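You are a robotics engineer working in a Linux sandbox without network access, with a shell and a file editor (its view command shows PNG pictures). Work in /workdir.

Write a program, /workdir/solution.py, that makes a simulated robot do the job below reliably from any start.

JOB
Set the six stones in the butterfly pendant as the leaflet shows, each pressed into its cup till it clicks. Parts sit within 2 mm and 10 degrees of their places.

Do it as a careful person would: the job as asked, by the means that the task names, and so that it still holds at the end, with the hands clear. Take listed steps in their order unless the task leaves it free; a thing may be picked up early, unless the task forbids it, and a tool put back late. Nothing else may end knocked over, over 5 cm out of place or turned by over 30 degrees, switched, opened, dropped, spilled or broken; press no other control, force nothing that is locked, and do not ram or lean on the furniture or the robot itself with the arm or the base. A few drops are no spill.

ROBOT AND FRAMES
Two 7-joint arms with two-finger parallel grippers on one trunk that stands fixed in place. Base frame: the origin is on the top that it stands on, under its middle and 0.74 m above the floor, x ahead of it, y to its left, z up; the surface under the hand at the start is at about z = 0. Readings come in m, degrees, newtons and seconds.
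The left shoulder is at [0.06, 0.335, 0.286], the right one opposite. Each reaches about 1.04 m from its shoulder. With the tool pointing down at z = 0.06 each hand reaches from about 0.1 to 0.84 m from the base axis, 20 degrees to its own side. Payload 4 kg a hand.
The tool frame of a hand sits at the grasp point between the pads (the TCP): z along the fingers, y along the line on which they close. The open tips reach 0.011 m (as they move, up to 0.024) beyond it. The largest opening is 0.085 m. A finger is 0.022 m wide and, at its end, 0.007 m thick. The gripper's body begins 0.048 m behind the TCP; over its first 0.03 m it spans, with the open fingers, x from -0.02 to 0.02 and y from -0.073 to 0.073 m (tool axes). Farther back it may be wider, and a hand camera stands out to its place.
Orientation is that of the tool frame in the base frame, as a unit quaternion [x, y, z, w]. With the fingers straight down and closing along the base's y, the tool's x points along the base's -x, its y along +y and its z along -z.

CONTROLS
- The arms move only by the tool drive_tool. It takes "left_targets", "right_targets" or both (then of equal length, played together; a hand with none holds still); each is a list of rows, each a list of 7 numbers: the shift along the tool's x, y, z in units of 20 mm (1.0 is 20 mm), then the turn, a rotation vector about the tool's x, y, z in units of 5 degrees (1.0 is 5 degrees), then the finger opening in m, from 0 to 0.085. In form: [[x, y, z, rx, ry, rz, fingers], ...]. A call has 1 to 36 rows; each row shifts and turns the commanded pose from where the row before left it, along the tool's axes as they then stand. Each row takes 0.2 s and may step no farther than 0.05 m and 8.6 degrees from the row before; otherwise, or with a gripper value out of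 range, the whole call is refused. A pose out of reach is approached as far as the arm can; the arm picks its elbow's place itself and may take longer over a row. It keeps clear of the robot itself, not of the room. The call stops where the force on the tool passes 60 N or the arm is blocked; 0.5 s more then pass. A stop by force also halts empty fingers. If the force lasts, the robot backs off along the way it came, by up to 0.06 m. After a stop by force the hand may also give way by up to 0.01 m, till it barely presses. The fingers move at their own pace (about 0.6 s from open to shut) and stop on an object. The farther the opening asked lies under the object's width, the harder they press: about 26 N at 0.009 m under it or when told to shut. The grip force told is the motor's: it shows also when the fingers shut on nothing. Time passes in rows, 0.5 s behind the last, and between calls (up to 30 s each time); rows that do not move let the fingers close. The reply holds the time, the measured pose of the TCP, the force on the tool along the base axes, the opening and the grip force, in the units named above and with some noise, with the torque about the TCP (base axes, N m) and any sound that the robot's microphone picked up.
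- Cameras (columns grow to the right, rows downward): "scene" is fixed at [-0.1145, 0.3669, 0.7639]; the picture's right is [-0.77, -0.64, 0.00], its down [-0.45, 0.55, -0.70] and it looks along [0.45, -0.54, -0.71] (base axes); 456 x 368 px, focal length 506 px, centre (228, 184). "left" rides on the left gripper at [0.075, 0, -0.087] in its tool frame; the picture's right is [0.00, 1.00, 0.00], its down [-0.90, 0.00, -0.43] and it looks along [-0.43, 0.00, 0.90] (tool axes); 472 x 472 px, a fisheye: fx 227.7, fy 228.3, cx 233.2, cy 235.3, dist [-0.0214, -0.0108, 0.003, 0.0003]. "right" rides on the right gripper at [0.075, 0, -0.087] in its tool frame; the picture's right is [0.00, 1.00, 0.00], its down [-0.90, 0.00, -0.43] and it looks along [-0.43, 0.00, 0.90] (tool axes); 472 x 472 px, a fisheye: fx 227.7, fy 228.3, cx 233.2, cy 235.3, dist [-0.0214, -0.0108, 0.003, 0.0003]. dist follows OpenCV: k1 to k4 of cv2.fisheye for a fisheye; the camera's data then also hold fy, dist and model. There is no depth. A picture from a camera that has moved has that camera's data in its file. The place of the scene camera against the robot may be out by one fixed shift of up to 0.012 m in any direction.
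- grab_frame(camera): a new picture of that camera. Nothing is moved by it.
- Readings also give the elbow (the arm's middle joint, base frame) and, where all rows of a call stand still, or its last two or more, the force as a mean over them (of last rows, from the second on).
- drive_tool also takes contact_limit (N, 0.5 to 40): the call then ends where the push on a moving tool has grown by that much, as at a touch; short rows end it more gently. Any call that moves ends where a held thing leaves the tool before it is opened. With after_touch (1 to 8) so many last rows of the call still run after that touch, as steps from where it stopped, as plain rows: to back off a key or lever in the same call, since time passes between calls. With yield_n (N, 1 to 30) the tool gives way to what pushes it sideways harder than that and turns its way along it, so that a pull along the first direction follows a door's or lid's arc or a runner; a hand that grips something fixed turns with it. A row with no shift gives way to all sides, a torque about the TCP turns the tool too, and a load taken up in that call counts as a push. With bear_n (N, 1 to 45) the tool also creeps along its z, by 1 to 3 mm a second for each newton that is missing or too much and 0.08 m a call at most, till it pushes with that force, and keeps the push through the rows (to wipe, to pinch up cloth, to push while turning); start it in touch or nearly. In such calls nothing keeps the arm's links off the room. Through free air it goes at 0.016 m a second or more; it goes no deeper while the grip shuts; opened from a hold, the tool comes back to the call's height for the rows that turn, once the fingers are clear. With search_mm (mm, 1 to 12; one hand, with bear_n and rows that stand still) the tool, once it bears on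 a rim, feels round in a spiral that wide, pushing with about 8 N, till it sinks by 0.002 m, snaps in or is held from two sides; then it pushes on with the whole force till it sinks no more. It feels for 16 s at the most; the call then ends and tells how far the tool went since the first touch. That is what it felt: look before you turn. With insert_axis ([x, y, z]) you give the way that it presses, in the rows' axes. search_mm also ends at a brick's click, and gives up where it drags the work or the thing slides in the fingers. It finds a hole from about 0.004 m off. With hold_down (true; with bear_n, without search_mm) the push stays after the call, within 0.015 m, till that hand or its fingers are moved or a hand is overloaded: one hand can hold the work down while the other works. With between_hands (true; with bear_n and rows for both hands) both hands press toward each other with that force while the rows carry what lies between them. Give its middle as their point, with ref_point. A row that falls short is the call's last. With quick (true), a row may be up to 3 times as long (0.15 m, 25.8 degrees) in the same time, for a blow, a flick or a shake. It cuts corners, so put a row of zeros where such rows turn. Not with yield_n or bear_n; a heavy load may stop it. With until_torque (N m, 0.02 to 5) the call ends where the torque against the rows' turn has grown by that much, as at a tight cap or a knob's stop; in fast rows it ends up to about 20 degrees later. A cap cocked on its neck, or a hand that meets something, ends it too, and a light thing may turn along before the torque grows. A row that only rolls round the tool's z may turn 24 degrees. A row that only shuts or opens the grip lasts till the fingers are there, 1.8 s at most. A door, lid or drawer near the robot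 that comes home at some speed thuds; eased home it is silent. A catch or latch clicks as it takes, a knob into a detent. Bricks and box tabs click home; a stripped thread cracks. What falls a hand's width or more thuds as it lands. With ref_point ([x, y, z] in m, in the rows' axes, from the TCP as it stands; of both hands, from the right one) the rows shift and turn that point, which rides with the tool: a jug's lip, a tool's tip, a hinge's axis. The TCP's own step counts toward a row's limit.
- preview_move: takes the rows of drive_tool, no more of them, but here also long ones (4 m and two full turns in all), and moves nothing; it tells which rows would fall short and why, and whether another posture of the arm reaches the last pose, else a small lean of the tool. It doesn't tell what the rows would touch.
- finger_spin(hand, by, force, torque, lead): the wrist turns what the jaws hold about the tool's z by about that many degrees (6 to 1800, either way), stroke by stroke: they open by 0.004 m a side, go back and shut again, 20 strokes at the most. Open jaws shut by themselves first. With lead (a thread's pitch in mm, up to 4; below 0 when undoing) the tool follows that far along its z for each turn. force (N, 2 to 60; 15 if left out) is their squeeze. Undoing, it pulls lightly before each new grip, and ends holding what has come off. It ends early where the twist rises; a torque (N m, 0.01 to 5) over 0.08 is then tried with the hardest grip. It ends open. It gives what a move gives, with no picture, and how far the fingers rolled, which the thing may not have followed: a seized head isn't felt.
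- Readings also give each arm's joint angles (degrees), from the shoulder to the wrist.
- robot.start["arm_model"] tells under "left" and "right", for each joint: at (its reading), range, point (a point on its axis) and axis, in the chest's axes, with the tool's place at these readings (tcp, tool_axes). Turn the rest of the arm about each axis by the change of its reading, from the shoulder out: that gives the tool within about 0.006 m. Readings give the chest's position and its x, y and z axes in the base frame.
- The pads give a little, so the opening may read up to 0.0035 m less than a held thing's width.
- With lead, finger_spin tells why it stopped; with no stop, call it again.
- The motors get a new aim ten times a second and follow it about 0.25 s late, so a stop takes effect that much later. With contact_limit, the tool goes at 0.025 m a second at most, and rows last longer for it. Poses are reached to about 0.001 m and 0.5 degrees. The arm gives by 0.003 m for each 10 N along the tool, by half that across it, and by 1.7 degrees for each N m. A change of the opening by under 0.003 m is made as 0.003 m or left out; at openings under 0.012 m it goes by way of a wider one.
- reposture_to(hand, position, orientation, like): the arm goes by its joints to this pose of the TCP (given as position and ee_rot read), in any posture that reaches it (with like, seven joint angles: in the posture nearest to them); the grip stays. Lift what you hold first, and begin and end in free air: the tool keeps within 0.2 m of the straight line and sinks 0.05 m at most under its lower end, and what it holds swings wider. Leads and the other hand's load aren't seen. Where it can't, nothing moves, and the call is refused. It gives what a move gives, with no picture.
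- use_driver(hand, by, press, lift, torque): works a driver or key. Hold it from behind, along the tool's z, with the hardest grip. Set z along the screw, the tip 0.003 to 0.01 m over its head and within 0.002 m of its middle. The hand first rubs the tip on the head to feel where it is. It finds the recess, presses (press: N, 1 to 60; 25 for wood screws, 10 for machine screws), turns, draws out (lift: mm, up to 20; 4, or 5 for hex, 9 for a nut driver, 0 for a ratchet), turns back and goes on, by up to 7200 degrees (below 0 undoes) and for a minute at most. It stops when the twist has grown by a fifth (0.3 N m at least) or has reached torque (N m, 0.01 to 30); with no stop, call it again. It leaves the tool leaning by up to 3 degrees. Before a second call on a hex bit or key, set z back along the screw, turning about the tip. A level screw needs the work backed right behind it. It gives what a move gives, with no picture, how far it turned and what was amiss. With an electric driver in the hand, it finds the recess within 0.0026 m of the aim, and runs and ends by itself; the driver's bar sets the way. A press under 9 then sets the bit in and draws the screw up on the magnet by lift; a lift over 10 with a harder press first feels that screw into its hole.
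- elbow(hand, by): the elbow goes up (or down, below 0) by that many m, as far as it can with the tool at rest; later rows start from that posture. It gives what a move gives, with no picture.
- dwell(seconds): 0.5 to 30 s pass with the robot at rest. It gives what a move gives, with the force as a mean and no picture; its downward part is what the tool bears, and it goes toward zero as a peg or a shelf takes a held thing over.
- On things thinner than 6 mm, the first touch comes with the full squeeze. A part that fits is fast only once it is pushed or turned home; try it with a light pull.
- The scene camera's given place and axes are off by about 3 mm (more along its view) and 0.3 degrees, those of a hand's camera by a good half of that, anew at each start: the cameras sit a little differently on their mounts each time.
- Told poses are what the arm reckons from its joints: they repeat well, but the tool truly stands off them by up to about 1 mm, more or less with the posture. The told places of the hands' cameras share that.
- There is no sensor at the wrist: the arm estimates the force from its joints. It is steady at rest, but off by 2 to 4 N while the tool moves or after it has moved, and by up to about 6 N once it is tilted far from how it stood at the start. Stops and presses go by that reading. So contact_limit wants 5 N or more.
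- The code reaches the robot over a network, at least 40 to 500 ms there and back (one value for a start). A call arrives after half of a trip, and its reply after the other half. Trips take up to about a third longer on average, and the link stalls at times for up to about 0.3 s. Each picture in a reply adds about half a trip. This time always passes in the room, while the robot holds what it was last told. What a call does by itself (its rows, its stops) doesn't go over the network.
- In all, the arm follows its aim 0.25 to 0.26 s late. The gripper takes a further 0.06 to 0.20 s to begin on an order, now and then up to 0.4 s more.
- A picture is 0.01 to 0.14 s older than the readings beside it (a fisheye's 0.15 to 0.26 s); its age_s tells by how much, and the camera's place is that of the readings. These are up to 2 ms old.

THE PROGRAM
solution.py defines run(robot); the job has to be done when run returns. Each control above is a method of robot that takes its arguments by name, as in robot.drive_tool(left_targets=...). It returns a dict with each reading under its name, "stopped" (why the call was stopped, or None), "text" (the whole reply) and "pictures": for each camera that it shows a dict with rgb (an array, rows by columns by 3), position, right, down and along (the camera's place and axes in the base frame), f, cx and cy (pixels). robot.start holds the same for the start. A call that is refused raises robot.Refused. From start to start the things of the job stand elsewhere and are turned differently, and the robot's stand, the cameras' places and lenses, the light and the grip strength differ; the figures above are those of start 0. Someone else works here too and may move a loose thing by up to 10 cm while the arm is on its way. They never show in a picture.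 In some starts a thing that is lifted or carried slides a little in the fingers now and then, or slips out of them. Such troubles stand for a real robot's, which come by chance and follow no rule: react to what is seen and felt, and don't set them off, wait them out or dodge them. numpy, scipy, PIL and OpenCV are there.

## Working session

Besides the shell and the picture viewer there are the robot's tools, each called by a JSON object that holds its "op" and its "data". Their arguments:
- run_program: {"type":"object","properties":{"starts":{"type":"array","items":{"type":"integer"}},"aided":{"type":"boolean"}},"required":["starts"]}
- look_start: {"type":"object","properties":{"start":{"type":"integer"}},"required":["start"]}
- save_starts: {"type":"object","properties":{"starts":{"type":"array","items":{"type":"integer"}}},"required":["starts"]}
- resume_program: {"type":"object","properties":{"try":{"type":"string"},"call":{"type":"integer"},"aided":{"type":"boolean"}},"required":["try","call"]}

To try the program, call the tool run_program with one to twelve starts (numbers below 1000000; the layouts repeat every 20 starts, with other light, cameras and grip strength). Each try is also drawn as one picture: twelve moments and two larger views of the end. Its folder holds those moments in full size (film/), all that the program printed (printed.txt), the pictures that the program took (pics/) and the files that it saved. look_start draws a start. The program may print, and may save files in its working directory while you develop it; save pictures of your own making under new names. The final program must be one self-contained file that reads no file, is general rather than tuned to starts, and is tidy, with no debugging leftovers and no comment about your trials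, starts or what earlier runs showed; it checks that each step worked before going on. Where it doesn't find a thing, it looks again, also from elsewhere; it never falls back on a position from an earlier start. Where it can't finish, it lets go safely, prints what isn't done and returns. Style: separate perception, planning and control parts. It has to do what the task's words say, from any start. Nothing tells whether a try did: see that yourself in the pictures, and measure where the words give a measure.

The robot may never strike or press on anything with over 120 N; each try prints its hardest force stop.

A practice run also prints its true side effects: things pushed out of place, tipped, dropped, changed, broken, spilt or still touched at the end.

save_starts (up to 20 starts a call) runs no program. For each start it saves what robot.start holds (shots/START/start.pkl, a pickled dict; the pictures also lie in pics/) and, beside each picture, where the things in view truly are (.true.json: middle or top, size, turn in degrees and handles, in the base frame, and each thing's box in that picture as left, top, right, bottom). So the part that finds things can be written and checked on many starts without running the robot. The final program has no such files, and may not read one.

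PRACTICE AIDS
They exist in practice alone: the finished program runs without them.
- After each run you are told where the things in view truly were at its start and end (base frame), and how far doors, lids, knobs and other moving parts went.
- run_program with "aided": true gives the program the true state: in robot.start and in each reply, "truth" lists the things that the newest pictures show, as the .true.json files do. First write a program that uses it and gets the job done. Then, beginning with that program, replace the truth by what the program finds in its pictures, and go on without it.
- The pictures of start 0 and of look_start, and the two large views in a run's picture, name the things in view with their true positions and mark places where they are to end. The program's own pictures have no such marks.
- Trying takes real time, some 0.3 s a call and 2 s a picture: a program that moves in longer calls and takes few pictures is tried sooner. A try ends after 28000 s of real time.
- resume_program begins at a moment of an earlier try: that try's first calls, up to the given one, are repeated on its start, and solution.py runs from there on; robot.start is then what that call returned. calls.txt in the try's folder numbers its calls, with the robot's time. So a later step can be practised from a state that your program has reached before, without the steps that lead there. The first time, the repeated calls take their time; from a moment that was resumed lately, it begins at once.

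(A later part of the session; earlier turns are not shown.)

View /workdir/v/a.png

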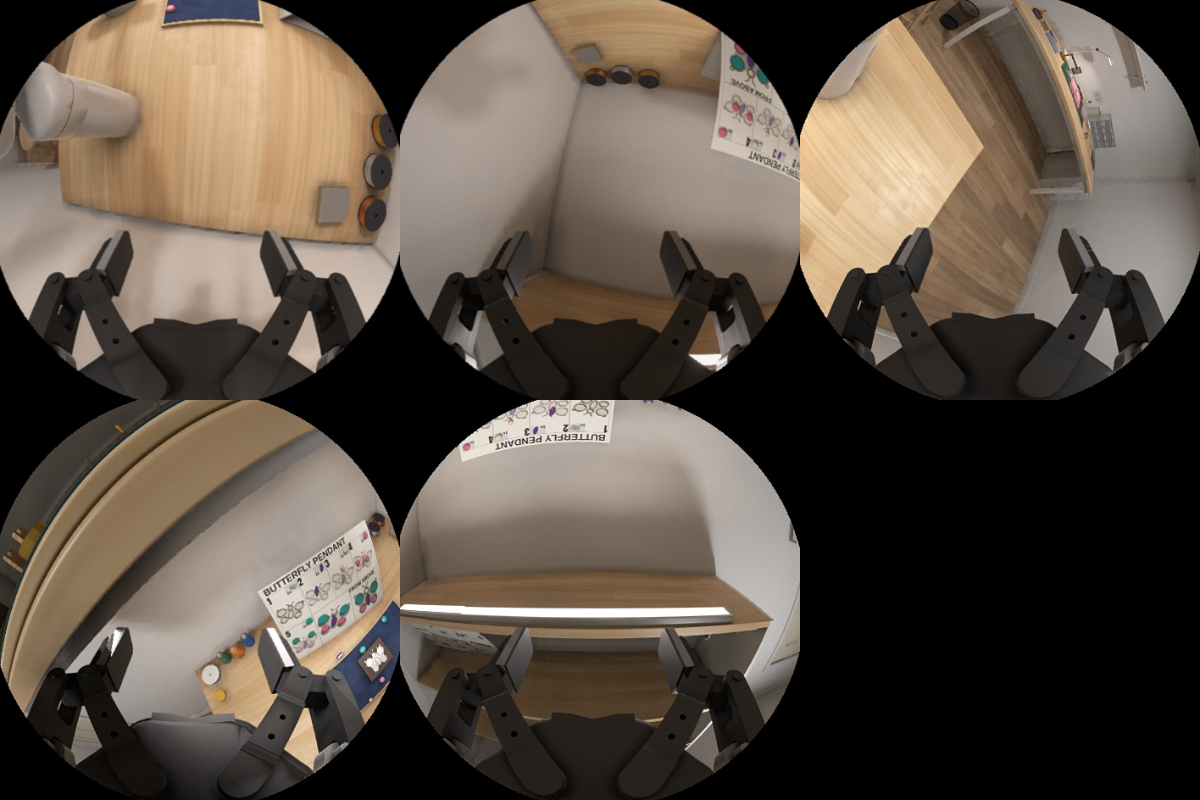

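```bash
cd /workdir && wc -l src/*.py && cat src/c_plan0.py
```

```text
  322 src/a_model.py
  160 src/b_perc.py
  168 src/b_perc2.py
  174 src/b_perc3.py
  219 src/c_plan0.py
  167 src/c_plan1.py
  172 src/d_ctrl.py
  102 src/dev.py
  322 src/e_job.py
   27 src/x1.py
   12 src/x2.py
   33 src/x3.py
   14 src/x4.py
   14 src/x5.py
    9 src/x6.py
 1915 total


# ======================================================================================
# Planning
# ======================================================================================

HOVER = 0.04                         # the last stretch down to a stone or a cup is straight and by feel
MOST_ROLL = 172                      # of the last joint, either way
JOINT_RANGES = ([-172, -120, -172, 10, -172, -110, -172], [172, 120, 172, 138, 172, 110, 172])
LINK_RADIUS = 0.055


def shoulder(hand):
    return np.array([0.06, 0.33 * SIDE[hand], 0.286])


def wrist_of(pose):
    return pose[..., :3] - WRIST_TO_TCP * pose_axes(pose)[..., 2]


def elbow_of(bench, hand, wrist):
    """Where the elbow is kept: as high as it can be, but swung inward and down where it nears the rack."""
    span = wrist - shoulder(hand)
    length = np.clip(np.linalg.norm(span, axis=-1, keepdims=True), 0.15, UPPER_ARM + FOREARM - 1e-4)
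    along = unit(span)
    foot = (UPPER_ARM ** 2 - FOREARM ** 2 + length ** 2) / (2 * length)
    middle = shoulder(hand) + along * foot
    upward = unit(UP - along * along[..., 2:]) * np.sqrt(np.maximum(UPPER_ARM ** 2 - foot ** 2, 0))
    swing = np.radians(60) * np.clip((0.12 - bench.rack_distance(middle + upward)[..., None]) / 0.07, 0, 1)
    return middle + upward * np.cos(swing) + SIDE[hand] * np.cross(along, upward) * np.sin(swing)


def angle_about(axis, start, end):
    return np.degrees(np.arctan2((np.cross(start, end) * axis).sum(-1), (start * end).sum(-1)))


def arm_joints(bench, hand, pose):
    """The joint angles for a pose. The last one follows the yaw, also beyond its two stops, which
    meet at 180 either way, where the camera faces the shoulder."""
    tool, wrist = pose_axes(pose), wrist_of(pose)
    elbow = elbow_of(bench, hand, wrist)
    links = [UP, unit(elbow - shoulder(hand)), unit(wrist - elbow), tool[..., 2]]
    upper, middle, lower = (unit(np.cross(inner, outer)) for inner, outer in zip(links, links[1:]))
    hinges = [np.array([0, 1, 0]), upper * np.sign((upper * middle).sum(-1, keepdims=True)), middle, lower,
              -tool[..., 1]]
    joints = np.zeros((*pose.shape[:-1], 7))
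    joints[..., 0::2] = -SIDE[hand] * np.stack(list(map(angle_about, links, hinges, hinges[1:])), -1) * [1, -1, -1, -1]
    joints[..., 1::2] = np.stack(list(map(angle_about, hinges[1:], links, links[1:])), -1)
    roll = 180 - SIDE[hand] * (pose[..., 3] - heading(wrist - shoulder(hand)))
    joints[..., 6] = roll + wrapped(joints[..., 6] - roll)
    return joints


def leeway(bench, hand, pose):
    """How far the arm keeps from each of its limits: 0 at the limit, 1 or more where it is at ease."""
    wrist, joints = wrist_of(pose), arm_joints(bench, hand, pose)
    span = np.linalg.norm(wrist - shoulder(hand), axis=-1)
    forearm = np.linspace(elbow_of(bench, hand, wrist), wrist, 6)
    return np.stack([(span - 0.256) / 0.034, (0.705 - span) / 0.01, (130 - np.abs(joints[..., 4])) / 60,
                     (109 - joints[..., 5]) / 14, (np.linalg.norm(forearm[..., :2], axis=-1).min(0) - 0.09) / 0.04,
                     (np.minimum(bench.rack_distance(forearm), bench.wall_distance(forearm)).min(0) - 0.08) / 0.01], -1)


def passing(bench, hand, poses):
    """The joints and tool axes on a way through poses: the tool is rolled back where it would pass its stop."""
    joints = arm_joints(bench, hand, poses)
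    back = np.clip(joints[:, 6], -MOST_ROLL, MOST_ROLL) - joints[:, 6]
    joints[:, 6] += back
    return joints, pose_axes(poses) @ about_z(SIDE[hand] * back)


def clearance(bench, pose, opening, but=None, axes=None):
    """Least gap between the hand and the things; its bulky parts count as 3 mm larger."""
    centres, radii = hand_spheres(opening)
    points = pose[..., None, :3] + centres @ np.swapaxes(pose_axes(pose) if axes is None else axes, -1, -2)
    return (bench.distance(points, but) - np.where(radii > 0, radii + 0.003, 0)).min(-1)


def effort(bench, arm, poses):
    """The cost of taking these poses: their strain, the turn and pitch to them, and their likeness to failed ones."""
    roll = wrapped(arm_joints(bench, arm.name, poses)[:, 6])
    room = np.column_stack([leeway(bench, arm.name, poses), (MOST_ROLL - 2 - np.abs(roll)) / 20])
    cost = np.where(room > 0, 1.5 * np.clip(1 - room, 0, None), np.inf).sum(-1)
    cost += np.abs(wrapped(poses[:, 3] - arm.aim[3])) / 200
    pitched = np.isfinite(cost) & (poses[:, 4] != 0)
    on_way = np.linspace(poses[pitched] * [1, 1, 1, 1, 0], poses[pitched], 3, endpoint=False)
    cost[pitched] += 2 * (leeway(bench, arm.name, on_way) < 0).any(-1).sum(0)
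    for failed in arm.shunned:
        change = poses - failed
        apart = np.linalg.norm(change[..., :3], axis=-1) / 0.06 + np.hypot(wrapped(change[..., 3]), change[..., 4]) / 40
        cost += 6 * np.clip(1 - apart, 0, None)
    return cost


def stances(*choices):
    """Ways to look at a point: the tool's yaw and pitch; how far ahead of, beside and under the camera it lies."""
    return np.array(list(product(*choices)), float)


SURVEY_STANCES = stances(range(-20, 21, 10), [0], [0.045], [0], [0.3])
SEARCH_STANCES = stances(range(0, 360, 20), (0, 20), (0.0, 0.05, 0.1), [0], (0.17, 0.2))
PENDANT_STANCES = stances(range(0, 360, 15), [0], [0.03], [0], [0.14])
CLOSE_STANCES = stances(range(0, 360, 15), (-25, 0, 20), (0.0, 0.03, 0.06), (-0.06, 0, 0.06), (0.09, 0.125, 0.16))


def plan_view(bench, arm, point, choices, eyes):
    """A pose that shows a point from close by and from another side than these eyes did, or None."""
    yaw, pitch, ahead, aside, height = choices.T
    forward = np.stack([np.cos(np.radians(yaw)), np.sin(np.radians(yaw)), 0 * yaw], -1)
    eye = point - forward * ahead[:, None] - np.cross(UP, forward) * aside[:, None] + UP * height[:, None]
    axes = tool_axes(yaw, pitch)
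    poses = np.column_stack([eye - axes @ CAMERA_MOUNT, yaw, pitch])
    sight = np.einsum("nij,ni->nj", axes, unit(point - eye))
    forward_angle = np.degrees(np.arctan2(-sight[:, 0], sight[:, 2]))
    in_view = (sight @ [-0.43, 0, 0.9] > 0.66) & (forward_angle < np.where(aside == 0, 42, 22))
    cost = effort(bench, arm, poses) + np.linalg.norm(point - eye, axis=1) / 0.05
    if eyes:
        likeness = (unit(eye - point) @ unit(np.array(eyes) - point).T).max(1)
        cost -= np.minimum(np.degrees(np.arccos(np.clip(likeness, -1, 1))), 50) / 12
    keep = in_view & np.isfinite(cost)
    poses, cost = poses[keep], cost[keep]
    keep = (clearance(bench, poses, WIDE_OPEN) > 0.012) & (clearance(bench, poses, 0.02) > 0.009)
    return poses[keep][cost[keep].argmin()] if keep.any() else None


def path_through(corners, step=0.03):
    """Evenly spaced poses from the first corner (left out) to the last; a degree counts as 4 mm."""
    legs = []
    for start, goal in zip(corners, corners[1:]):
        change = goal - start
        length = max(np.linalg.norm(change[:3]), 0.004 * np.hypot(change[3], change[4]))
        legs += list(np.linspace(start, goal, int(np.ceil(length / step - 1e-6)) + 1)[1:])
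    return np.array(legs or corners[-1:])


def waypoints(bench, hand, corners):
    """Poses on the lines between corners, so near each other that moves by the joints keep to those lines."""
    poses = []
    for start, goal in zip(corners, corners[1:]):
        if np.abs(goal - start).max() > 1e-6:
            way = path_through([start, goal], 0.004)
            turned = np.abs(np.diff(arm_joints(bench, hand, np.array([start, *way]))[:, :6], axis=0)).max(1).cumsum()
            marks = np.linspace(0, turned[-1], 2 + int(turned[-1] // 13))[1:-1]
            poses += [*way[np.unique(np.searchsorted(turned[:-2], marks))], goal]
    return np.array(poses or corners[-1:])


def plan_route(bench, arm, goal, opening):
    """The waypoints of a low way that stays in reach and leaves room for a stone under the fingers, or None.

    The tool turns about the vertical at one place only, and upright."""
    def room(poses):
        return clearance(bench, shifted(poses, -UP * 0.018), opening, axes=passing(bench, arm.name, poses)[1]).min()

    start, roll = arm.aim, arm_joints(bench, arm.name, goal)[6]
    goal = goal + [0, 0, 0, SIDE[arm.name] * (roll - wrapped(roll)), 0]
    least_leeway = np.minimum(leeway(bench, arm.name, start) - 0.05, -0.2)
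    lifts = (0.0, 0.015, 0.03, 0.05, 0.08, 0.12, 0.17)
    hubs = [(bench.block.origin[0] + x, y * SIDE[arm.name], 0) for x, y in product((0.02, 0.07), (0.07, -0.05, 0.2))]
    for lift, (x, y, z) in chain(product(lifts, (start[:3], goal[:3], hubs[0])), product(lifts, hubs[1:])):
        level = min(start[2], goal[2]) + lift
        first, last = (shifted(pose, UP * max(level - pose[2], 0)) for pose in (start, goal))
        least_room = min(0.006, room(np.array([first, last])) - 0.0005)
        corners = [start, first, *(np.array([x, y, max(z, level), yaw, 0]) for yaw in (start[3], goal[3])), last, goal]
        if (least_room > 0.0005 and (leeway(bench, arm.name, path_through(corners, 0.01)) > least_leeway).all()
                and room(path_through(corners[1:-1], 0.01)) >= least_room):
            return waypoints(bench, arm.name, corners)
    return None


def arm_shape(hand, joints):
    """For stacked joint angles: points along the arm from its shoulder to the TCP, and the tool's axes."""
    angles = np.column_stack([joints * ([-SIDE[hand], 1] + [SIDE[hand], 1] * 2 + [SIDE[hand]]), 0 * joints[:, 0]])
    turn, points = Rotation.identity(), [np.tile(shoulder(hand), (len(joints), 1))]
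    for link, length in enumerate((UPPER_ARM, FOREARM, WRIST_TO_TCP, 0)):
        turn = turn * Rotation.from_euler("ZY", angles[:, 2 * link:2 * link + 2], degrees=True)
        points += [points[-1] + turn.apply(UP * length * share) for share in np.arange(1, 5) / 4 if length]
    return np.stack(points, 1), turn.as_matrix() @ about_z(180)


def arm_room(bench, hand, joints, other_arm):
    """For stacked joint angles: the gaps between the arm and the things around it, and points along the arm.

    The leaflet isn't measured yet, so it counts as being as wide as the bench."""
    points, axes = arm_shape(hand, joints)
    links, camera = points[:, 2:-1], points[:, -1:] + (axes @ CAMERA_MOUNT)[:, None]
    gripper = np.concatenate([points[:, -2:], camera], 1)
    apart = np.linalg.norm(points[:, 2::2, None] - other_arm[2::2], axis=-1).min(-1)
    gaps = [bench.rack_distance(links), bench.wall_distance(links), np.linalg.norm(points[:, 2:, :2], axis=-1) - 0.03,
            bench.leaflet_distance(gripper * [1, 0, 1] + bench.leaflet.origin * [0, 1, 0]) + 0.02,
            gripper[..., 2] - 0.08, np.linalg.norm(gripper[..., :2] - shoulder(hand)[:2], axis=-1) - 0.04, apart - 0.08]
    return np.column_stack([gap.min(1) for gap in gaps]) - LINK_RADIUS, points


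def plan_opening(bench, hand, joints, other_joints):
    """An arm may begin in any posture, also with its elbow under the rack. Plan joint angles, in short
    steps, that bring it to its parking place: three corners are drawn at random, ever nearer the best."""
    goal, other_arm = arm_joints(bench, hand, bench.parking(hand)), arm_shape(OTHER[hand], other_joints[None])[0][0]
    blend = np.clip(1 - np.abs(np.linspace(0, 4, 33)[:, None] - np.arange(5)), 0, None)
    dice, options = np.random.default_rng(0), []

    def cost(ways):
        gaps, points = arm_room(bench, hand, (blend @ ways).reshape(-1, 7), other_arm)
        steps = np.linalg.norm(np.diff(points.reshape(len(ways), len(blend), -1, 3)[:, :, 4::4], axis=1), axis=-1)
        risk = (np.clip(1 - gaps / 0.06, 0, None) ** 2).sum(1).reshape(len(ways), -1)
        return ((0.1 + risk[:, 1:] + risk[:, :-1]) * steps.sum(-1) + 3 * (steps ** 2).sum(-1)).sum(1)

    for scatter in (10, 30, 50, 50):
        best = np.linspace(joints, goal, 5)[None]
        noise = dice.normal(0, scatter, (150, 5, 7)) * np.array([0, 1, 1, 1, 0])[:, None]
        for _ in range(30):
            ways = np.concatenate([best, np.clip(best.mean(0) + noise, *JOINT_RANGES)])
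            costs = cost(ways)
            best = ways[costs.argsort()[:30]]
            noise = np.tensordot(dice.normal(0, 1.1 / np.sqrt(30), (150, 30)), best - best.mean(0), 1)
        options.append((costs.min(), best[0]))
    corners = min(options, key=itemgetter(0))[1]
    return np.concatenate([np.linspace(start, end, 2 + int(np.abs(end - start).max() // 12))[1:]
                           for start, end in zip(corners, corners[1:])])
```

```bash
cd /workdir && cat src/d_ctrl.py
```

```text
# ======================================================================================
# Control
# ======================================================================================

TOUCH, DRAG_PRESS, HELD_PRESS, TIP_PRESS = 8, 6, 18, 55      # newtons
RIM_STEP = 0.0014                            # a held stone that stops higher than this may stand on the rim


class Setback(Exception):
    """A step did not go as planned; the job looks again and goes on."""


class Hand(Arm):
    """One arm with its gripper and camera. It keeps track of the pose that it was told to take."""

    def __init__(self, robot, name):
        super().__init__(name, np.zeros(5))
        self.robot, self.reading = robot, robot.start
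        self.opening = self.width
        self.clicked, self.mount, self.grasp = False, None, None
        self.aim[3] = heading(self.position - shoulder(name)) + SIDE[name] * (180 - self.read("joint angles")[6])
        self.resume_from_here()

    def read(self, what):
        return self.reading[f"{self.name}_{what}"]

    @property
    def position(self):
        return np.array(self.read("position"))

    @property
    def axes(self):
        return Rotation.from_quat(self.read("ee_rot")).as_matrix()

    @property
    def width(self):
        return min(self.read("width"), WIDE_OPEN)

    @property
    def loaded(self):
        return self.grasp is not None and self.width > 0.005

    def resume_from_here(self):
        axes = self.aim_axes = self.axes
        yaw = self.aim[3] + wrapped(heading(axes[:, 1]) - 90 - self.aim[3])
        self.aim = np.array([*self.position, yaw, np.degrees(np.arctan2(axes[2, 0], -axes[2, 2]))])

    def call(self, control, **arguments):
        try:
            reply = getattr(self.robot, control)(**arguments)
        except self.robot.Refused as refusal:
            raise Setback(f"{control} was refused: {refusal}") from refusal
        heard = [line for line in reply["text"].splitlines() if line.startswith("heard")]
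        self.clicked |= any("snap" in line or "click" in line for line in heard)
        if f"{self.name}_position" in reply:
            self.reading = reply
        return reply

    def drive(self, goal, **options):
        """Go a short way in a straight line; returns why the move was stopped, or None."""
        rows = []
        position, axes = self.aim[:3], self.aim_axes
        goal = np.array([*goal[:3], self.aim[3] + wrapped(goal[3] - self.aim[3]), goal[4]])
        for pose in path_through([self.aim, goal]):
            turn = Rotation.from_matrix(axes.T @ pose_axes(pose)).as_rotvec(degrees=True)
            rows.append([float(v) for v in (*(axes.T @ (pose[:3] - position) / 0.02), *(turn / 5), self.opening)])
            position, axes = pose[:3], pose_axes(pose)
        stopped = self.call("drive_tool", **{f"{self.name}_targets": rows}, **options)["stopped"]
        self.aim, self.aim_axes = goal, axes
        if stopped:
            self.resume_from_here()
        return stopped

    def check_arrival(self, stopped):
        miss = np.linalg.norm(self.position - self.aim[:3])
        twist = np.degrees(Rotation.from_matrix(self.axes.T @ self.aim_axes).magnitude())
        if self.grasp and not self.loaded:
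            kind, self.grasp = self.grasp.held.kind, None
            self.resume_from_here()
            raise Setback(f"the {kind} stone is no longer in the fingers")
        if stopped or miss > 0.006 or twist > 3:
            self.resume_from_here()
            raise Setback(f"the {self.name} hand didn't arrive ({stopped or 'it fell short'})")

    def reposture(self, pose, joints, axes):
        reply = self.call("reposture_to", hand=self.name, position=pose[:3].tolist(), like=joints.tolist(),
                          orientation=Rotation.from_matrix(axes).as_quat().tolist())
        self.aim, self.aim_axes = pose, axes
        self.check_arrival(reply["stopped"])

    def draw_back(self, bench):
        """From wherever the hand is at first, bring it out from under the rack and raise its elbow."""
        for pose, elbow in zip(*plan_opening(bench, self, np.array(self.read("elbow")))):
            joints = nearest_twin(arm_joints(bench, self.name, pose, elbow), np.array(self.read("joint angles")))
            self.reposture(pose, joints, pose_axes(pose))
        sag = elbow_of(bench, self.name, wrist_of(self.aim))[2] - self.read("elbow")[2]
        if sag > 0.01:
            self.call("elbow", hand=self.name, by=float(min(sag + 0.02, 0.3)))

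    def travel(self, bench, goal, above=0.0):
        """Go to a pose, or to this far above it, clear of all things; False if there is no way.

        It goes by the joints, since the elbow would swing far out under drive_tool."""
        route = plan_route(bench, self, shifted(goal, UP * above), self.width)
        self.shunned.append(goal)
        if route is None:
            return False
        for pose, joints, axes in zip(route, *passing(bench, self.name, route)):
            self.reposture(pose, joints, axes)
        self.shunned.pop()
        return True

    def rise(self, height=HOVER):
        self.check_arrival(self.drive(shifted(self.aim, UP * height)))

    def lower(self, pose):
        """Go straight to a pose by feel; returns how far above it the tool stays."""
        self.drive(pose, contact_limit=TOUCH)
        return self.position[2] - pose[2]

    def feel(self, pose, within):
        """Go down by feel; returns whether the tool meets something within this height of a pose."""
        return abs(self.lower(shifted(pose, -UP * (within + 0.001))) - within - 0.001) < within

    def set_opening(self, opening):
        self.opening, self.grasp = float(np.clip(opening, 0, WIDE_OPEN)), None
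        self.drive(self.aim)

    def look(self):
        self.call("dwell", seconds=0.5)
        picture = self.call("grab_frame", camera=self.name)["pictures"][self.name]
        view = View(picture, self.position, self.axes, self.width)
        return view if self.mount is None else view.remount(self.mount)

    def pick(self, grasp, stone):
        """From above a stone: take it and lift it."""
        if self.lower(grasp.pose) > 0.0015:
            self.rise()
            self.shunned.append(grasp.pose)
            raise Setback(f"the fingers met something on their way down to the {stone.kind} stone")
        held = stone.seen_from(self.position, self.aim_axes)
        held.centre[1] = 0
        self.set_opening(0)
        self.grasp, self.clicked = replace(grasp, held=held), False
        self.rise()

    def release(self, spare):
        self.set_opening(self.width + spare)
        self.rise()

    def enter(self, pose):
        """From above a cup: lower the held stone into it; returns how far above the pose it meets something."""
        goal = pose
        for _ in range(3):
            self.lower(shifted(goal, UP * 0.005))
            goal = shifted(goal, 0.7 * (pose[:3] - self.position) * [1, 1, 0])
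            height = self.lower(shifted(goal, -UP * 0.002)) - 0.002
            if height < RIM_STEP or self.clicked or not self.loaded:
                break
        return height

    def press(self, force):
        """Push down in small steps till it clicks, the force is reached or the tool sinks; then ease off."""
        top = self.position[2]
        for _ in range(30):
            if self.clicked or self.read("force")[2] > force or top - self.position[2] > 0.002:
                break
            if self.drive(shifted(self.aim, -UP * 0.0015)):
                break
        self.drive(shifted(self.aim, UP * (self.position[2] - self.aim[2])))
```

```bash
cd /workdir && cat src/e_job.py; cat t40.py; cat build.py
```

```text
# ======================================================================================
# The job
# ======================================================================================

class Job:
    """Looks, takes the leaflet's next stone one step nearer to its cup, and looks again."""

    def __init__(self, robot):
        self.robot = robot
        self.hands = {name: Hand(robot, name) for name in SIDE}
        self.hand, self.bench = self.hands["right"], None
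        self.surveyed, self.vain_presses = False, 0
        self.vacant, self.doubtful = [], []      # places that showed no stone from close by; cups that may hide one

    def run(self):
        tries = Counter()
        while not (self.bench and not self.bench.due_cups()):
            done = len(self.bench.filled) if self.bench else 0
            tries[done] += 1
            if tries[done] > 20:
                break
            try:
                self.advance()
            except Setback as setback:
                print(f"Looking again: {setback}.")
                self.surveyed = False
        self.finish()

    def advance(self):
        if self.bench is None:
            self.find_board()
        if self.bench.idle is None:
            self.park(self.hands[OTHER[self.hand.name]])
        if self.hand.loaded:
            self.put_down(self.hand.grasp.put_pitch or 0)
        if not self.surveyed:
            self.survey()
        if self.doubtful:
            return self.sound_cup(self.doubtful.pop())
        stone = self.choose_stone()
        if plan_view(self.bench, self.hand, stone.centre, CLOSE_STANCES, []) is None:
            return self.change_hands()
        stone, views = self.examine(stone)
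        cup = self.bench.cup_holding(stone)
        if cup is not None and self.vain_presses < 2:
            return self.press_home(cup)
        return self.fetch(stone, views)

    def finish(self):
        """Let go of what is held, clear the hand away and tell what isn't done."""
        with suppress(Setback):
            if self.hand.loaded:
                self.hand.lower(shifted(self.hand.aim, -UP * self.hand.aim[2]))
                self.hand.release(RELEASE_SPARE)
            if self.bench:
                self.park(self.hand)
        missing = [kind for cup, (kind, _) in enumerate(CUPS) if not self.bench or cup not in self.bench.filled]
        print(f"Not set: {', '.join(missing)}." if missing else "All six stones are set.")

    # ---- Getting about ----

    def reach(self, plan, above=0.0):
        """Travel to the pose that a plan gives; where the arm can't take it, plan anew."""
        for _ in range(8):
            pose = plan()
            if pose is None:
                break
            if self.hand.travel(self.bench, pose, above):
                return pose
        raise Setback(f"the {self.hand.name} hand found no way")

    def park(self, hand):
        self.bench.idle = None if self.bench.idle == hand.name else self.bench.idle
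        if not hand.travel(self.bench, self.bench.parking(hand.name)):
            raise Setback(f"the {hand.name} hand found no way to its parking place")
        self.bench.idle = hand.name

    def change_hands(self):
        self.park(self.hand)
        self.hand, self.surveyed = self.hands[OTHER[self.hand.name]], False

    def other_hand_is_better(self, stone, grasp):
        if grasp and grasp.put_pitch is None and grasp.cost < 5:
            return False
        other = plan_pick(replace(self.bench, idle=self.hand.name), self.hands[OTHER[self.hand.name]], stone)
        return other is not None and (grasp is None or other.cost < grasp.cost - 3)

    # ---- Looking ----

    def look_at(self, point, choices, count=1):
        views = []
        for _ in range(count):
            self.reach(lambda: plan_view(self.bench, self.hand, point, choices, [view.eye for view in views]))
            if self.hand.opening < WIDE_OPEN:
                self.hand.set_opening(WIDE_OPEN)
            views.append(self.hand.look())
        return views

    def find_board(self):
        """Find the board from where the hands are; if it doesn't show, shift them towards their shoulders."""
        views = [View(self.hand.call("grab_frame", camera="scene")["pictures"]["scene"])]
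        middle = find_felt(views + [hand.look() for hand in self.hands.values()])
        if middle is None:
            for hand in self.hands.values():
                hand.drive(shifted(hand.aim, ([0.28, 0.25 * SIDE[hand.name], 0.28] - hand.aim[:3]) / 3))
            raise Setback("the board isn't in sight")
        bench = Bench(Place(middle, 0.0), Place(middle + [0.13, 0, 0], 0.0))
        for hand in self.hands.values():
            hand.draw_back(bench)
        self.bench = bench

    def survey(self):
        """Look over the whole board: where the block, the leaflet and the loose stones are."""
        bench = self.bench
        views = [view for side in np.array([-1, 1]) * -SIDE[self.hand.name]
                 for view in self.look_at(bench.block.origin + [0, 0.13 * side, 0], SURVEY_STANCES)]
        middle = find_felt(views)
        block = find_block(views, bench.block.origin if middle is None else middle)
        leaflet = block and find_leaflet(views, block)
        if not leaflet:
            raise Setback("the board and the leaflet don't show clearly")
        bench.block, bench.leaflet = block, leaflet
        near_views = self.inspect_pendant(views)
        self.note_stones(views, bench.block.origin, 0.45)
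        self.note_stones(views + near_views, bench.block.origin, 0.075)
        self.surveyed = True

    def inspect_pendant(self, far_views=()):
        """Measure the pendant's place. A hand's first look also measures how its camera sits."""
        bench, hand = self.bench, self.hand
        first = hand.mount is None
        views = self.look_at(bench.block.origin + UP * RIM_TOP, PENDANT_STANCES, 3 if first else 2)
        fit = fit_block([*views, *far_views], bench.block, np.append(CAMERA_MOUNT, np.zeros(3)) if first else None)
        if fit is None:
            raise Setback("the block isn't where it was")
        bench.block, hand.mount = fit[0], fit[1] if first else hand.mount
        play, match = fit_pendant(views, bench.block, bench.filled)
        if match < 0.1:
            raise Setback("the pendant doesn't show on its block")
        bench.play = play
        return views

    def note_stones(self, views, middle, reach):
        """Replace what is known of the loose stones near a point by what these views show."""
        bench = self.bench
        found = spot_stones([view.blank_fixtures(bench) for view in views], bench, middle, reach)
        bench.loose = found + [stone for stone in bench.loose if np.linalg.norm(stone.centre - middle) > reach
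                               and all(other.distance(stone.centre) > 0.002 for other in found)]
        return found

    def search(self, kind):
        """Look all round the board from closer by, till a stone of this kind shows."""
        for ahead, aside in ((0, 0), (0.1, 0.1), (0.08, 0.28), (-0.08, 0.28), (-0.12, 0.1),
                             (-0.12, -0.1), (-0.08, -0.28), (0.08, -0.28), (0.1, -0.1)):
            point = self.bench.block.origin + [ahead, aside, 0]
            with suppress(Setback):
                found = self.note_stones(self.look_at(point, SEARCH_STANCES, 2), point, 0.14)
                if any(stone.kind == kind for stone in found):
                    return

    def choose_stone(self):
        """The loose stone for the step that is due, the handiest first."""
        kind = CUPS[self.bench.due_cups()[0]][0]

        def candidates():
            return [stone for stone in self.bench.loose if stone.kind == kind
                    and all(np.linalg.norm(stone.centre - place) > 0.01 for place in self.vacant)]

        if not candidates():
            self.vacant.clear()
            self.search(kind)
        if not candidates():
            self.doubtful = self.bench.due_cups()
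            raise Setback(f"no {kind} stone is in sight")
        return min(candidates(), key=lambda stone: np.linalg.norm(stone.centre - self.hand.position)
                   - self.bench.on_block(stone.centre))

    def examine(self, stone):
        """A stone as it shows from three sides, and those views."""
        views = self.look_at(stone.centre, CLOSE_STANCES, 3)
        found = [other for other in self.note_stones(views, stone.centre, 0.045) if other.kind == stone.kind]
        if not found:
            self.vacant.append(stone.centre)
            raise Setback(f"the {stone.kind} stone isn't where it was")
        return min(found, key=lambda other: np.linalg.norm(other.centre - stone.centre)), views

    # ---- Handling ----

    def approach(self, stone):
        """Go above a stone, ready for the best grasp. Returns None where something else had to come
        first: a change of hands, or dragging a stone that the fingers can't get round."""
        hand = self.hand
        for _ in range(5):
            grasp = plan_pick(self.bench, hand, stone)
            if self.other_hand_is_better(stone, grasp):
                return self.change_hands()
            if grasp is None:
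                return self.drag(stone)
            hand.set_opening(grasp.width + GRIP_SPARE)
            if hand.travel(self.bench, grasp.pose, HOVER):
                return grasp
        raise Setback(f"the {hand.name} hand found no way to the {stone.kind} stone")

    def drag(self, stone):
        """Draw a stone to a freer place under the closed finger tips."""
        hand, self.surveyed = self.hand, False
        stroke = plan_drag(self.bench, hand, stone)
        if stroke is None:
            self.change_hands()
            raise Setback(f"the {hand.name} hand can't get at the {stone.kind} stone")
        hand.set_opening(0)
        if hand.travel(self.bench, stroke[0], HOVER):
            if hand.feel(stroke[0], 0.003):
                hand.drive(hand.aim + stroke[1] - stroke[0], bear_n=DRAG_PRESS)
                hand.resume_from_here()
            hand.rise()
            hand.shunned.append(stroke[0])

    def fetch(self, stone, views):
        """Take a stone to its cup, or to the felt if it can't go in as it lies."""
        grasp = self.approach(stone)
        if grasp is None:
            return
        self.take(stone, grasp, views)
        if grasp.put_pitch is None:
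            self.set_stone()
        else:
            self.put_down(grasp.put_pitch)

    def take(self, stone, grasp, views):
        """From above a stone: check its place in one more view, if it showed in others, and pick it up."""
        hand, seen = self.hand, stone
        if views:
            last = hand.look().blank_fixtures(self.bench)
            _, seen = refine_stone([*views, last], self.bench, stone, [0.0003, 0.0003, 0, 0, 0, 0], 0.001, 3)
        hand.pick(replace(grasp, pose=shifted(grasp.pose, seen.centre - stone.centre)), seen)
        self.bench.loose, self.vain_presses = self.bench.without(stone).loose, 0
        if grasp.put_pitch is None and not -0.0015 < hand.width - grasp.width < 0.001:
            raise Setback(f"the {stone.kind} stone sits askew in the fingers")

    def put_down(self, pitch):
        """Put the held stone on a free part of the felt."""
        hand, held = self.hand, self.hand.grasp.held
        if plan_staging(self.bench, hand, hand.grasp, pitch) is None:
            pitch = hand.grasp.pose[4]
        pose = self.reach(lambda: plan_staging(self.bench, hand, hand.grasp, pitch), HOVER)
        if hand.lower(pose) > 0.008:
            hand.rise()
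            hand.shunned.append(pose)
            raise Setback("something is in the way on the felt")
        hand.release(GRIP_SPARE)
        self.bench.loose.append(held.carried_to(pose[:3], pose_axes(pose)))

    def set_stone(self):
        """Carry the held stone to its cup and press it in."""
        bench, hand = self.bench, self.hand
        pose = self.reach(lambda: plan_setting(bench, hand, hand.grasp), HOVER)
        fit = fit_block([hand.look()], bench.block)
        if fit is None:
            raise Setback("the block isn't where it was")
        bench.block = fit[0]
        cup = min(bench.due_cups(), key=lambda cup: np.linalg.norm(bench.stone_in_cup(cup).centre - pose[:3]))
        pose = min(poses_setting(bench, hand.grasp.held, cup), key=lambda other: abs(wrapped(other[3] - pose[3])))
        height = hand.enter(pose)
        if not hand.clicked and not (hand.loaded and -0.0016 < height < 0.005):
            self.doubtful = [cup] if hand.loaded else []
            hand.rise()
            raise Setback(f"the {CUPS[cup][0]} stone didn't go into its cup")
        if height < RIM_STEP:
            hand.press(HELD_PRESS)
        hand.release(RELEASE_SPARE)
        if not hand.clicked and height >= RIM_STEP:
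            raise Setback(f"the {CUPS[cup][0]} stone has slid in the fingers or stands on its cup's rim")
        self.press_home(cup)

    def touch_top(self, cup, force):
        """Set the closed finger tips on the stone in a cup and press it; returns whether one stands there."""
        hand, top = self.hand, tips_on(self.bench.stone_in_cup(cup)) + UP * CLICK_TRAVEL
        poses = np.array([[*top, yaw, 0] for yaw in range(0, 360, 15)])
        pose = self.reach(lambda: poses[effort(self.bench, hand, poses).argmin()], HOVER)
        hand.set_opening(0)
        met = hand.feel(pose, 0.002)
        if met:
            hand.press(force)
        hand.rise()
        return met

    def press_home(self, cup):
        """Press a stone that stands in its cup, unless it has clicked already."""
        if not self.hand.clicked:
            self.touch_top(cup, TIP_PRESS)
        if not self.hand.clicked:
            self.vain_presses += 1
            raise Setback(f"the {CUPS[cup][0]} stone didn't click")
        self.confirm(cup)

    def sound_cup(self, cup):
        """Feel in a cup for a stone that looks like the pendant: the pearl, or one that is upside down."""
        seat = self.bench.stone_in_cup(cup)
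        if (cup not in self.bench.due_cups() or any(stone.distance(seat.centre) < 0.01 for stone in self.bench.loose)
                or not self.touch_top(cup, TIP_PRESS if seat.kind == "pearl" else 0)):
            return
        if self.hand.clicked:
            self.confirm(cup)
        else:
            self.fetch(replace(seat, axes=seat.axes * [1, -1, -1]), [])

    def confirm(self, cup):
        """Count a stone that has clicked as set, unless its cup then shows empty."""
        bench = self.bench
        bench.filled.append(cup)
        bench.loose = [stone for stone in bench.loose if bench.stone_in_cup(cup).distance(stone.centre) > 0]
        self.hand.clicked, self.vain_presses = False, 0
        if cup_is_empty([view.blank_fixtures(bench) for view in self.inspect_pendant()], bench, cup):
            bench.filled.remove(cup)
            raise Setback(f"the {CUPS[cup][0]} stone didn't stay in its cup")


def run(robot):
    Job(robot).run()
from t37 import *
from multiprocessing import Pool
def one(n):
    s=pickle.load(open(f'shots/{n}/start.pkl','rb'));T=truth(n)
    mid=find_felt(sv(n));b=np.array(T['blue project board']['centre'])*[1,1,0]
    t=T['pendant leaflet'];yaw=[v for k,v in t.items() if k in('yaw','turn','turned','turn_deg')][0]+90
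    true=Bench(Place(b+[.005,0,0],0),Place(Place(np.array(t['centre'])*[1,1,0],yaw).to_base([-.1,0,0]),yaw))
    bench=Bench(Place(mid,0.0),Place(mid+[.13,0,0],0.0));J={h:np.array(s[h+'_joint angles']) for h in SIDE};out=[]
    for h in SIDE:
        P,A=arm_shape(h,J[h][None]);fk=np.linalg.norm(P[0,-1]-s[h+'_position']),np.abs(A[0]-Rotation.from_quat(s[h+'_ee_rot']).as_matrix()).max(),np.linalg.norm(P[0,4]-s[h+'_elbow'])
        t0=time.process_time();W=plan_opening(bench,h,J[h],J[OTHER[h]]);t0=time.process_time()-t0
        W0=np.vstack([J[h],W]);D=np.concatenate([np.linspace(a,c,4) for a,c in zip(W0,W0[1:])])
        g,P=arm_room(true,h,D,arm_shape(OTHER[h],J[OTHER[h]][None])[0][0]);A=arm_shape(h,D)[1]
        c,rad=hand_spheres(.085);Q=P[:,-1:]+c@np.swapaxes(A,-1,-2);g[:,3]=(true.leaflet_distance(Q)-rad).min(1)
        out.append((n,SIDE[h],*fk,t0,len(W),np.degrees(np.arccos(np.clip(-A[:,2,2],-1,1))).max(),np.linalg.norm(np.diff(P[:,-1],axis=0),axis=1).sum(),*g[0],*g.min(0)));J[h]=W[-1]
    return out
if __name__=='__main__':
    ns=[int(a) for a in sys.argv[1:]] or NS
    with Pool(2) as p: R=np.array([x for o in p.map(one,ns) for x in o])
    np.set_printoptions(precision=3)
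    print('fk',R[:,2:5].max(0),'cpu/steps/tilt/len',np.median(R[:,5:9],0),R[:,5:9].max(0))
    print('rack wall trunk leaflet ground post other',R[:,16:].min(0))
    for r in R:
        if (r[16:]<np.minimum(.03,r[9:16]-.003)).any(): print(r[:2].astype(int),r[6:9].round(1),(r[9:16]*1e3).astype(int),(r[16:]*1e3).astype(int))
import sys
s=''.join(open(f'/workdir/src/{f}.py').read() for f in('a_model','b_perc','b_perc2','b_perc3','c_plan0','c_plan1','d_ctrl','e_job'))
for a in sys.argv[1:]: s+=open(f'/workdir/src/{a}.py').read()
open('/workdir/solution.py','w').write(s)
compile(s,'solution.py','exec')
```

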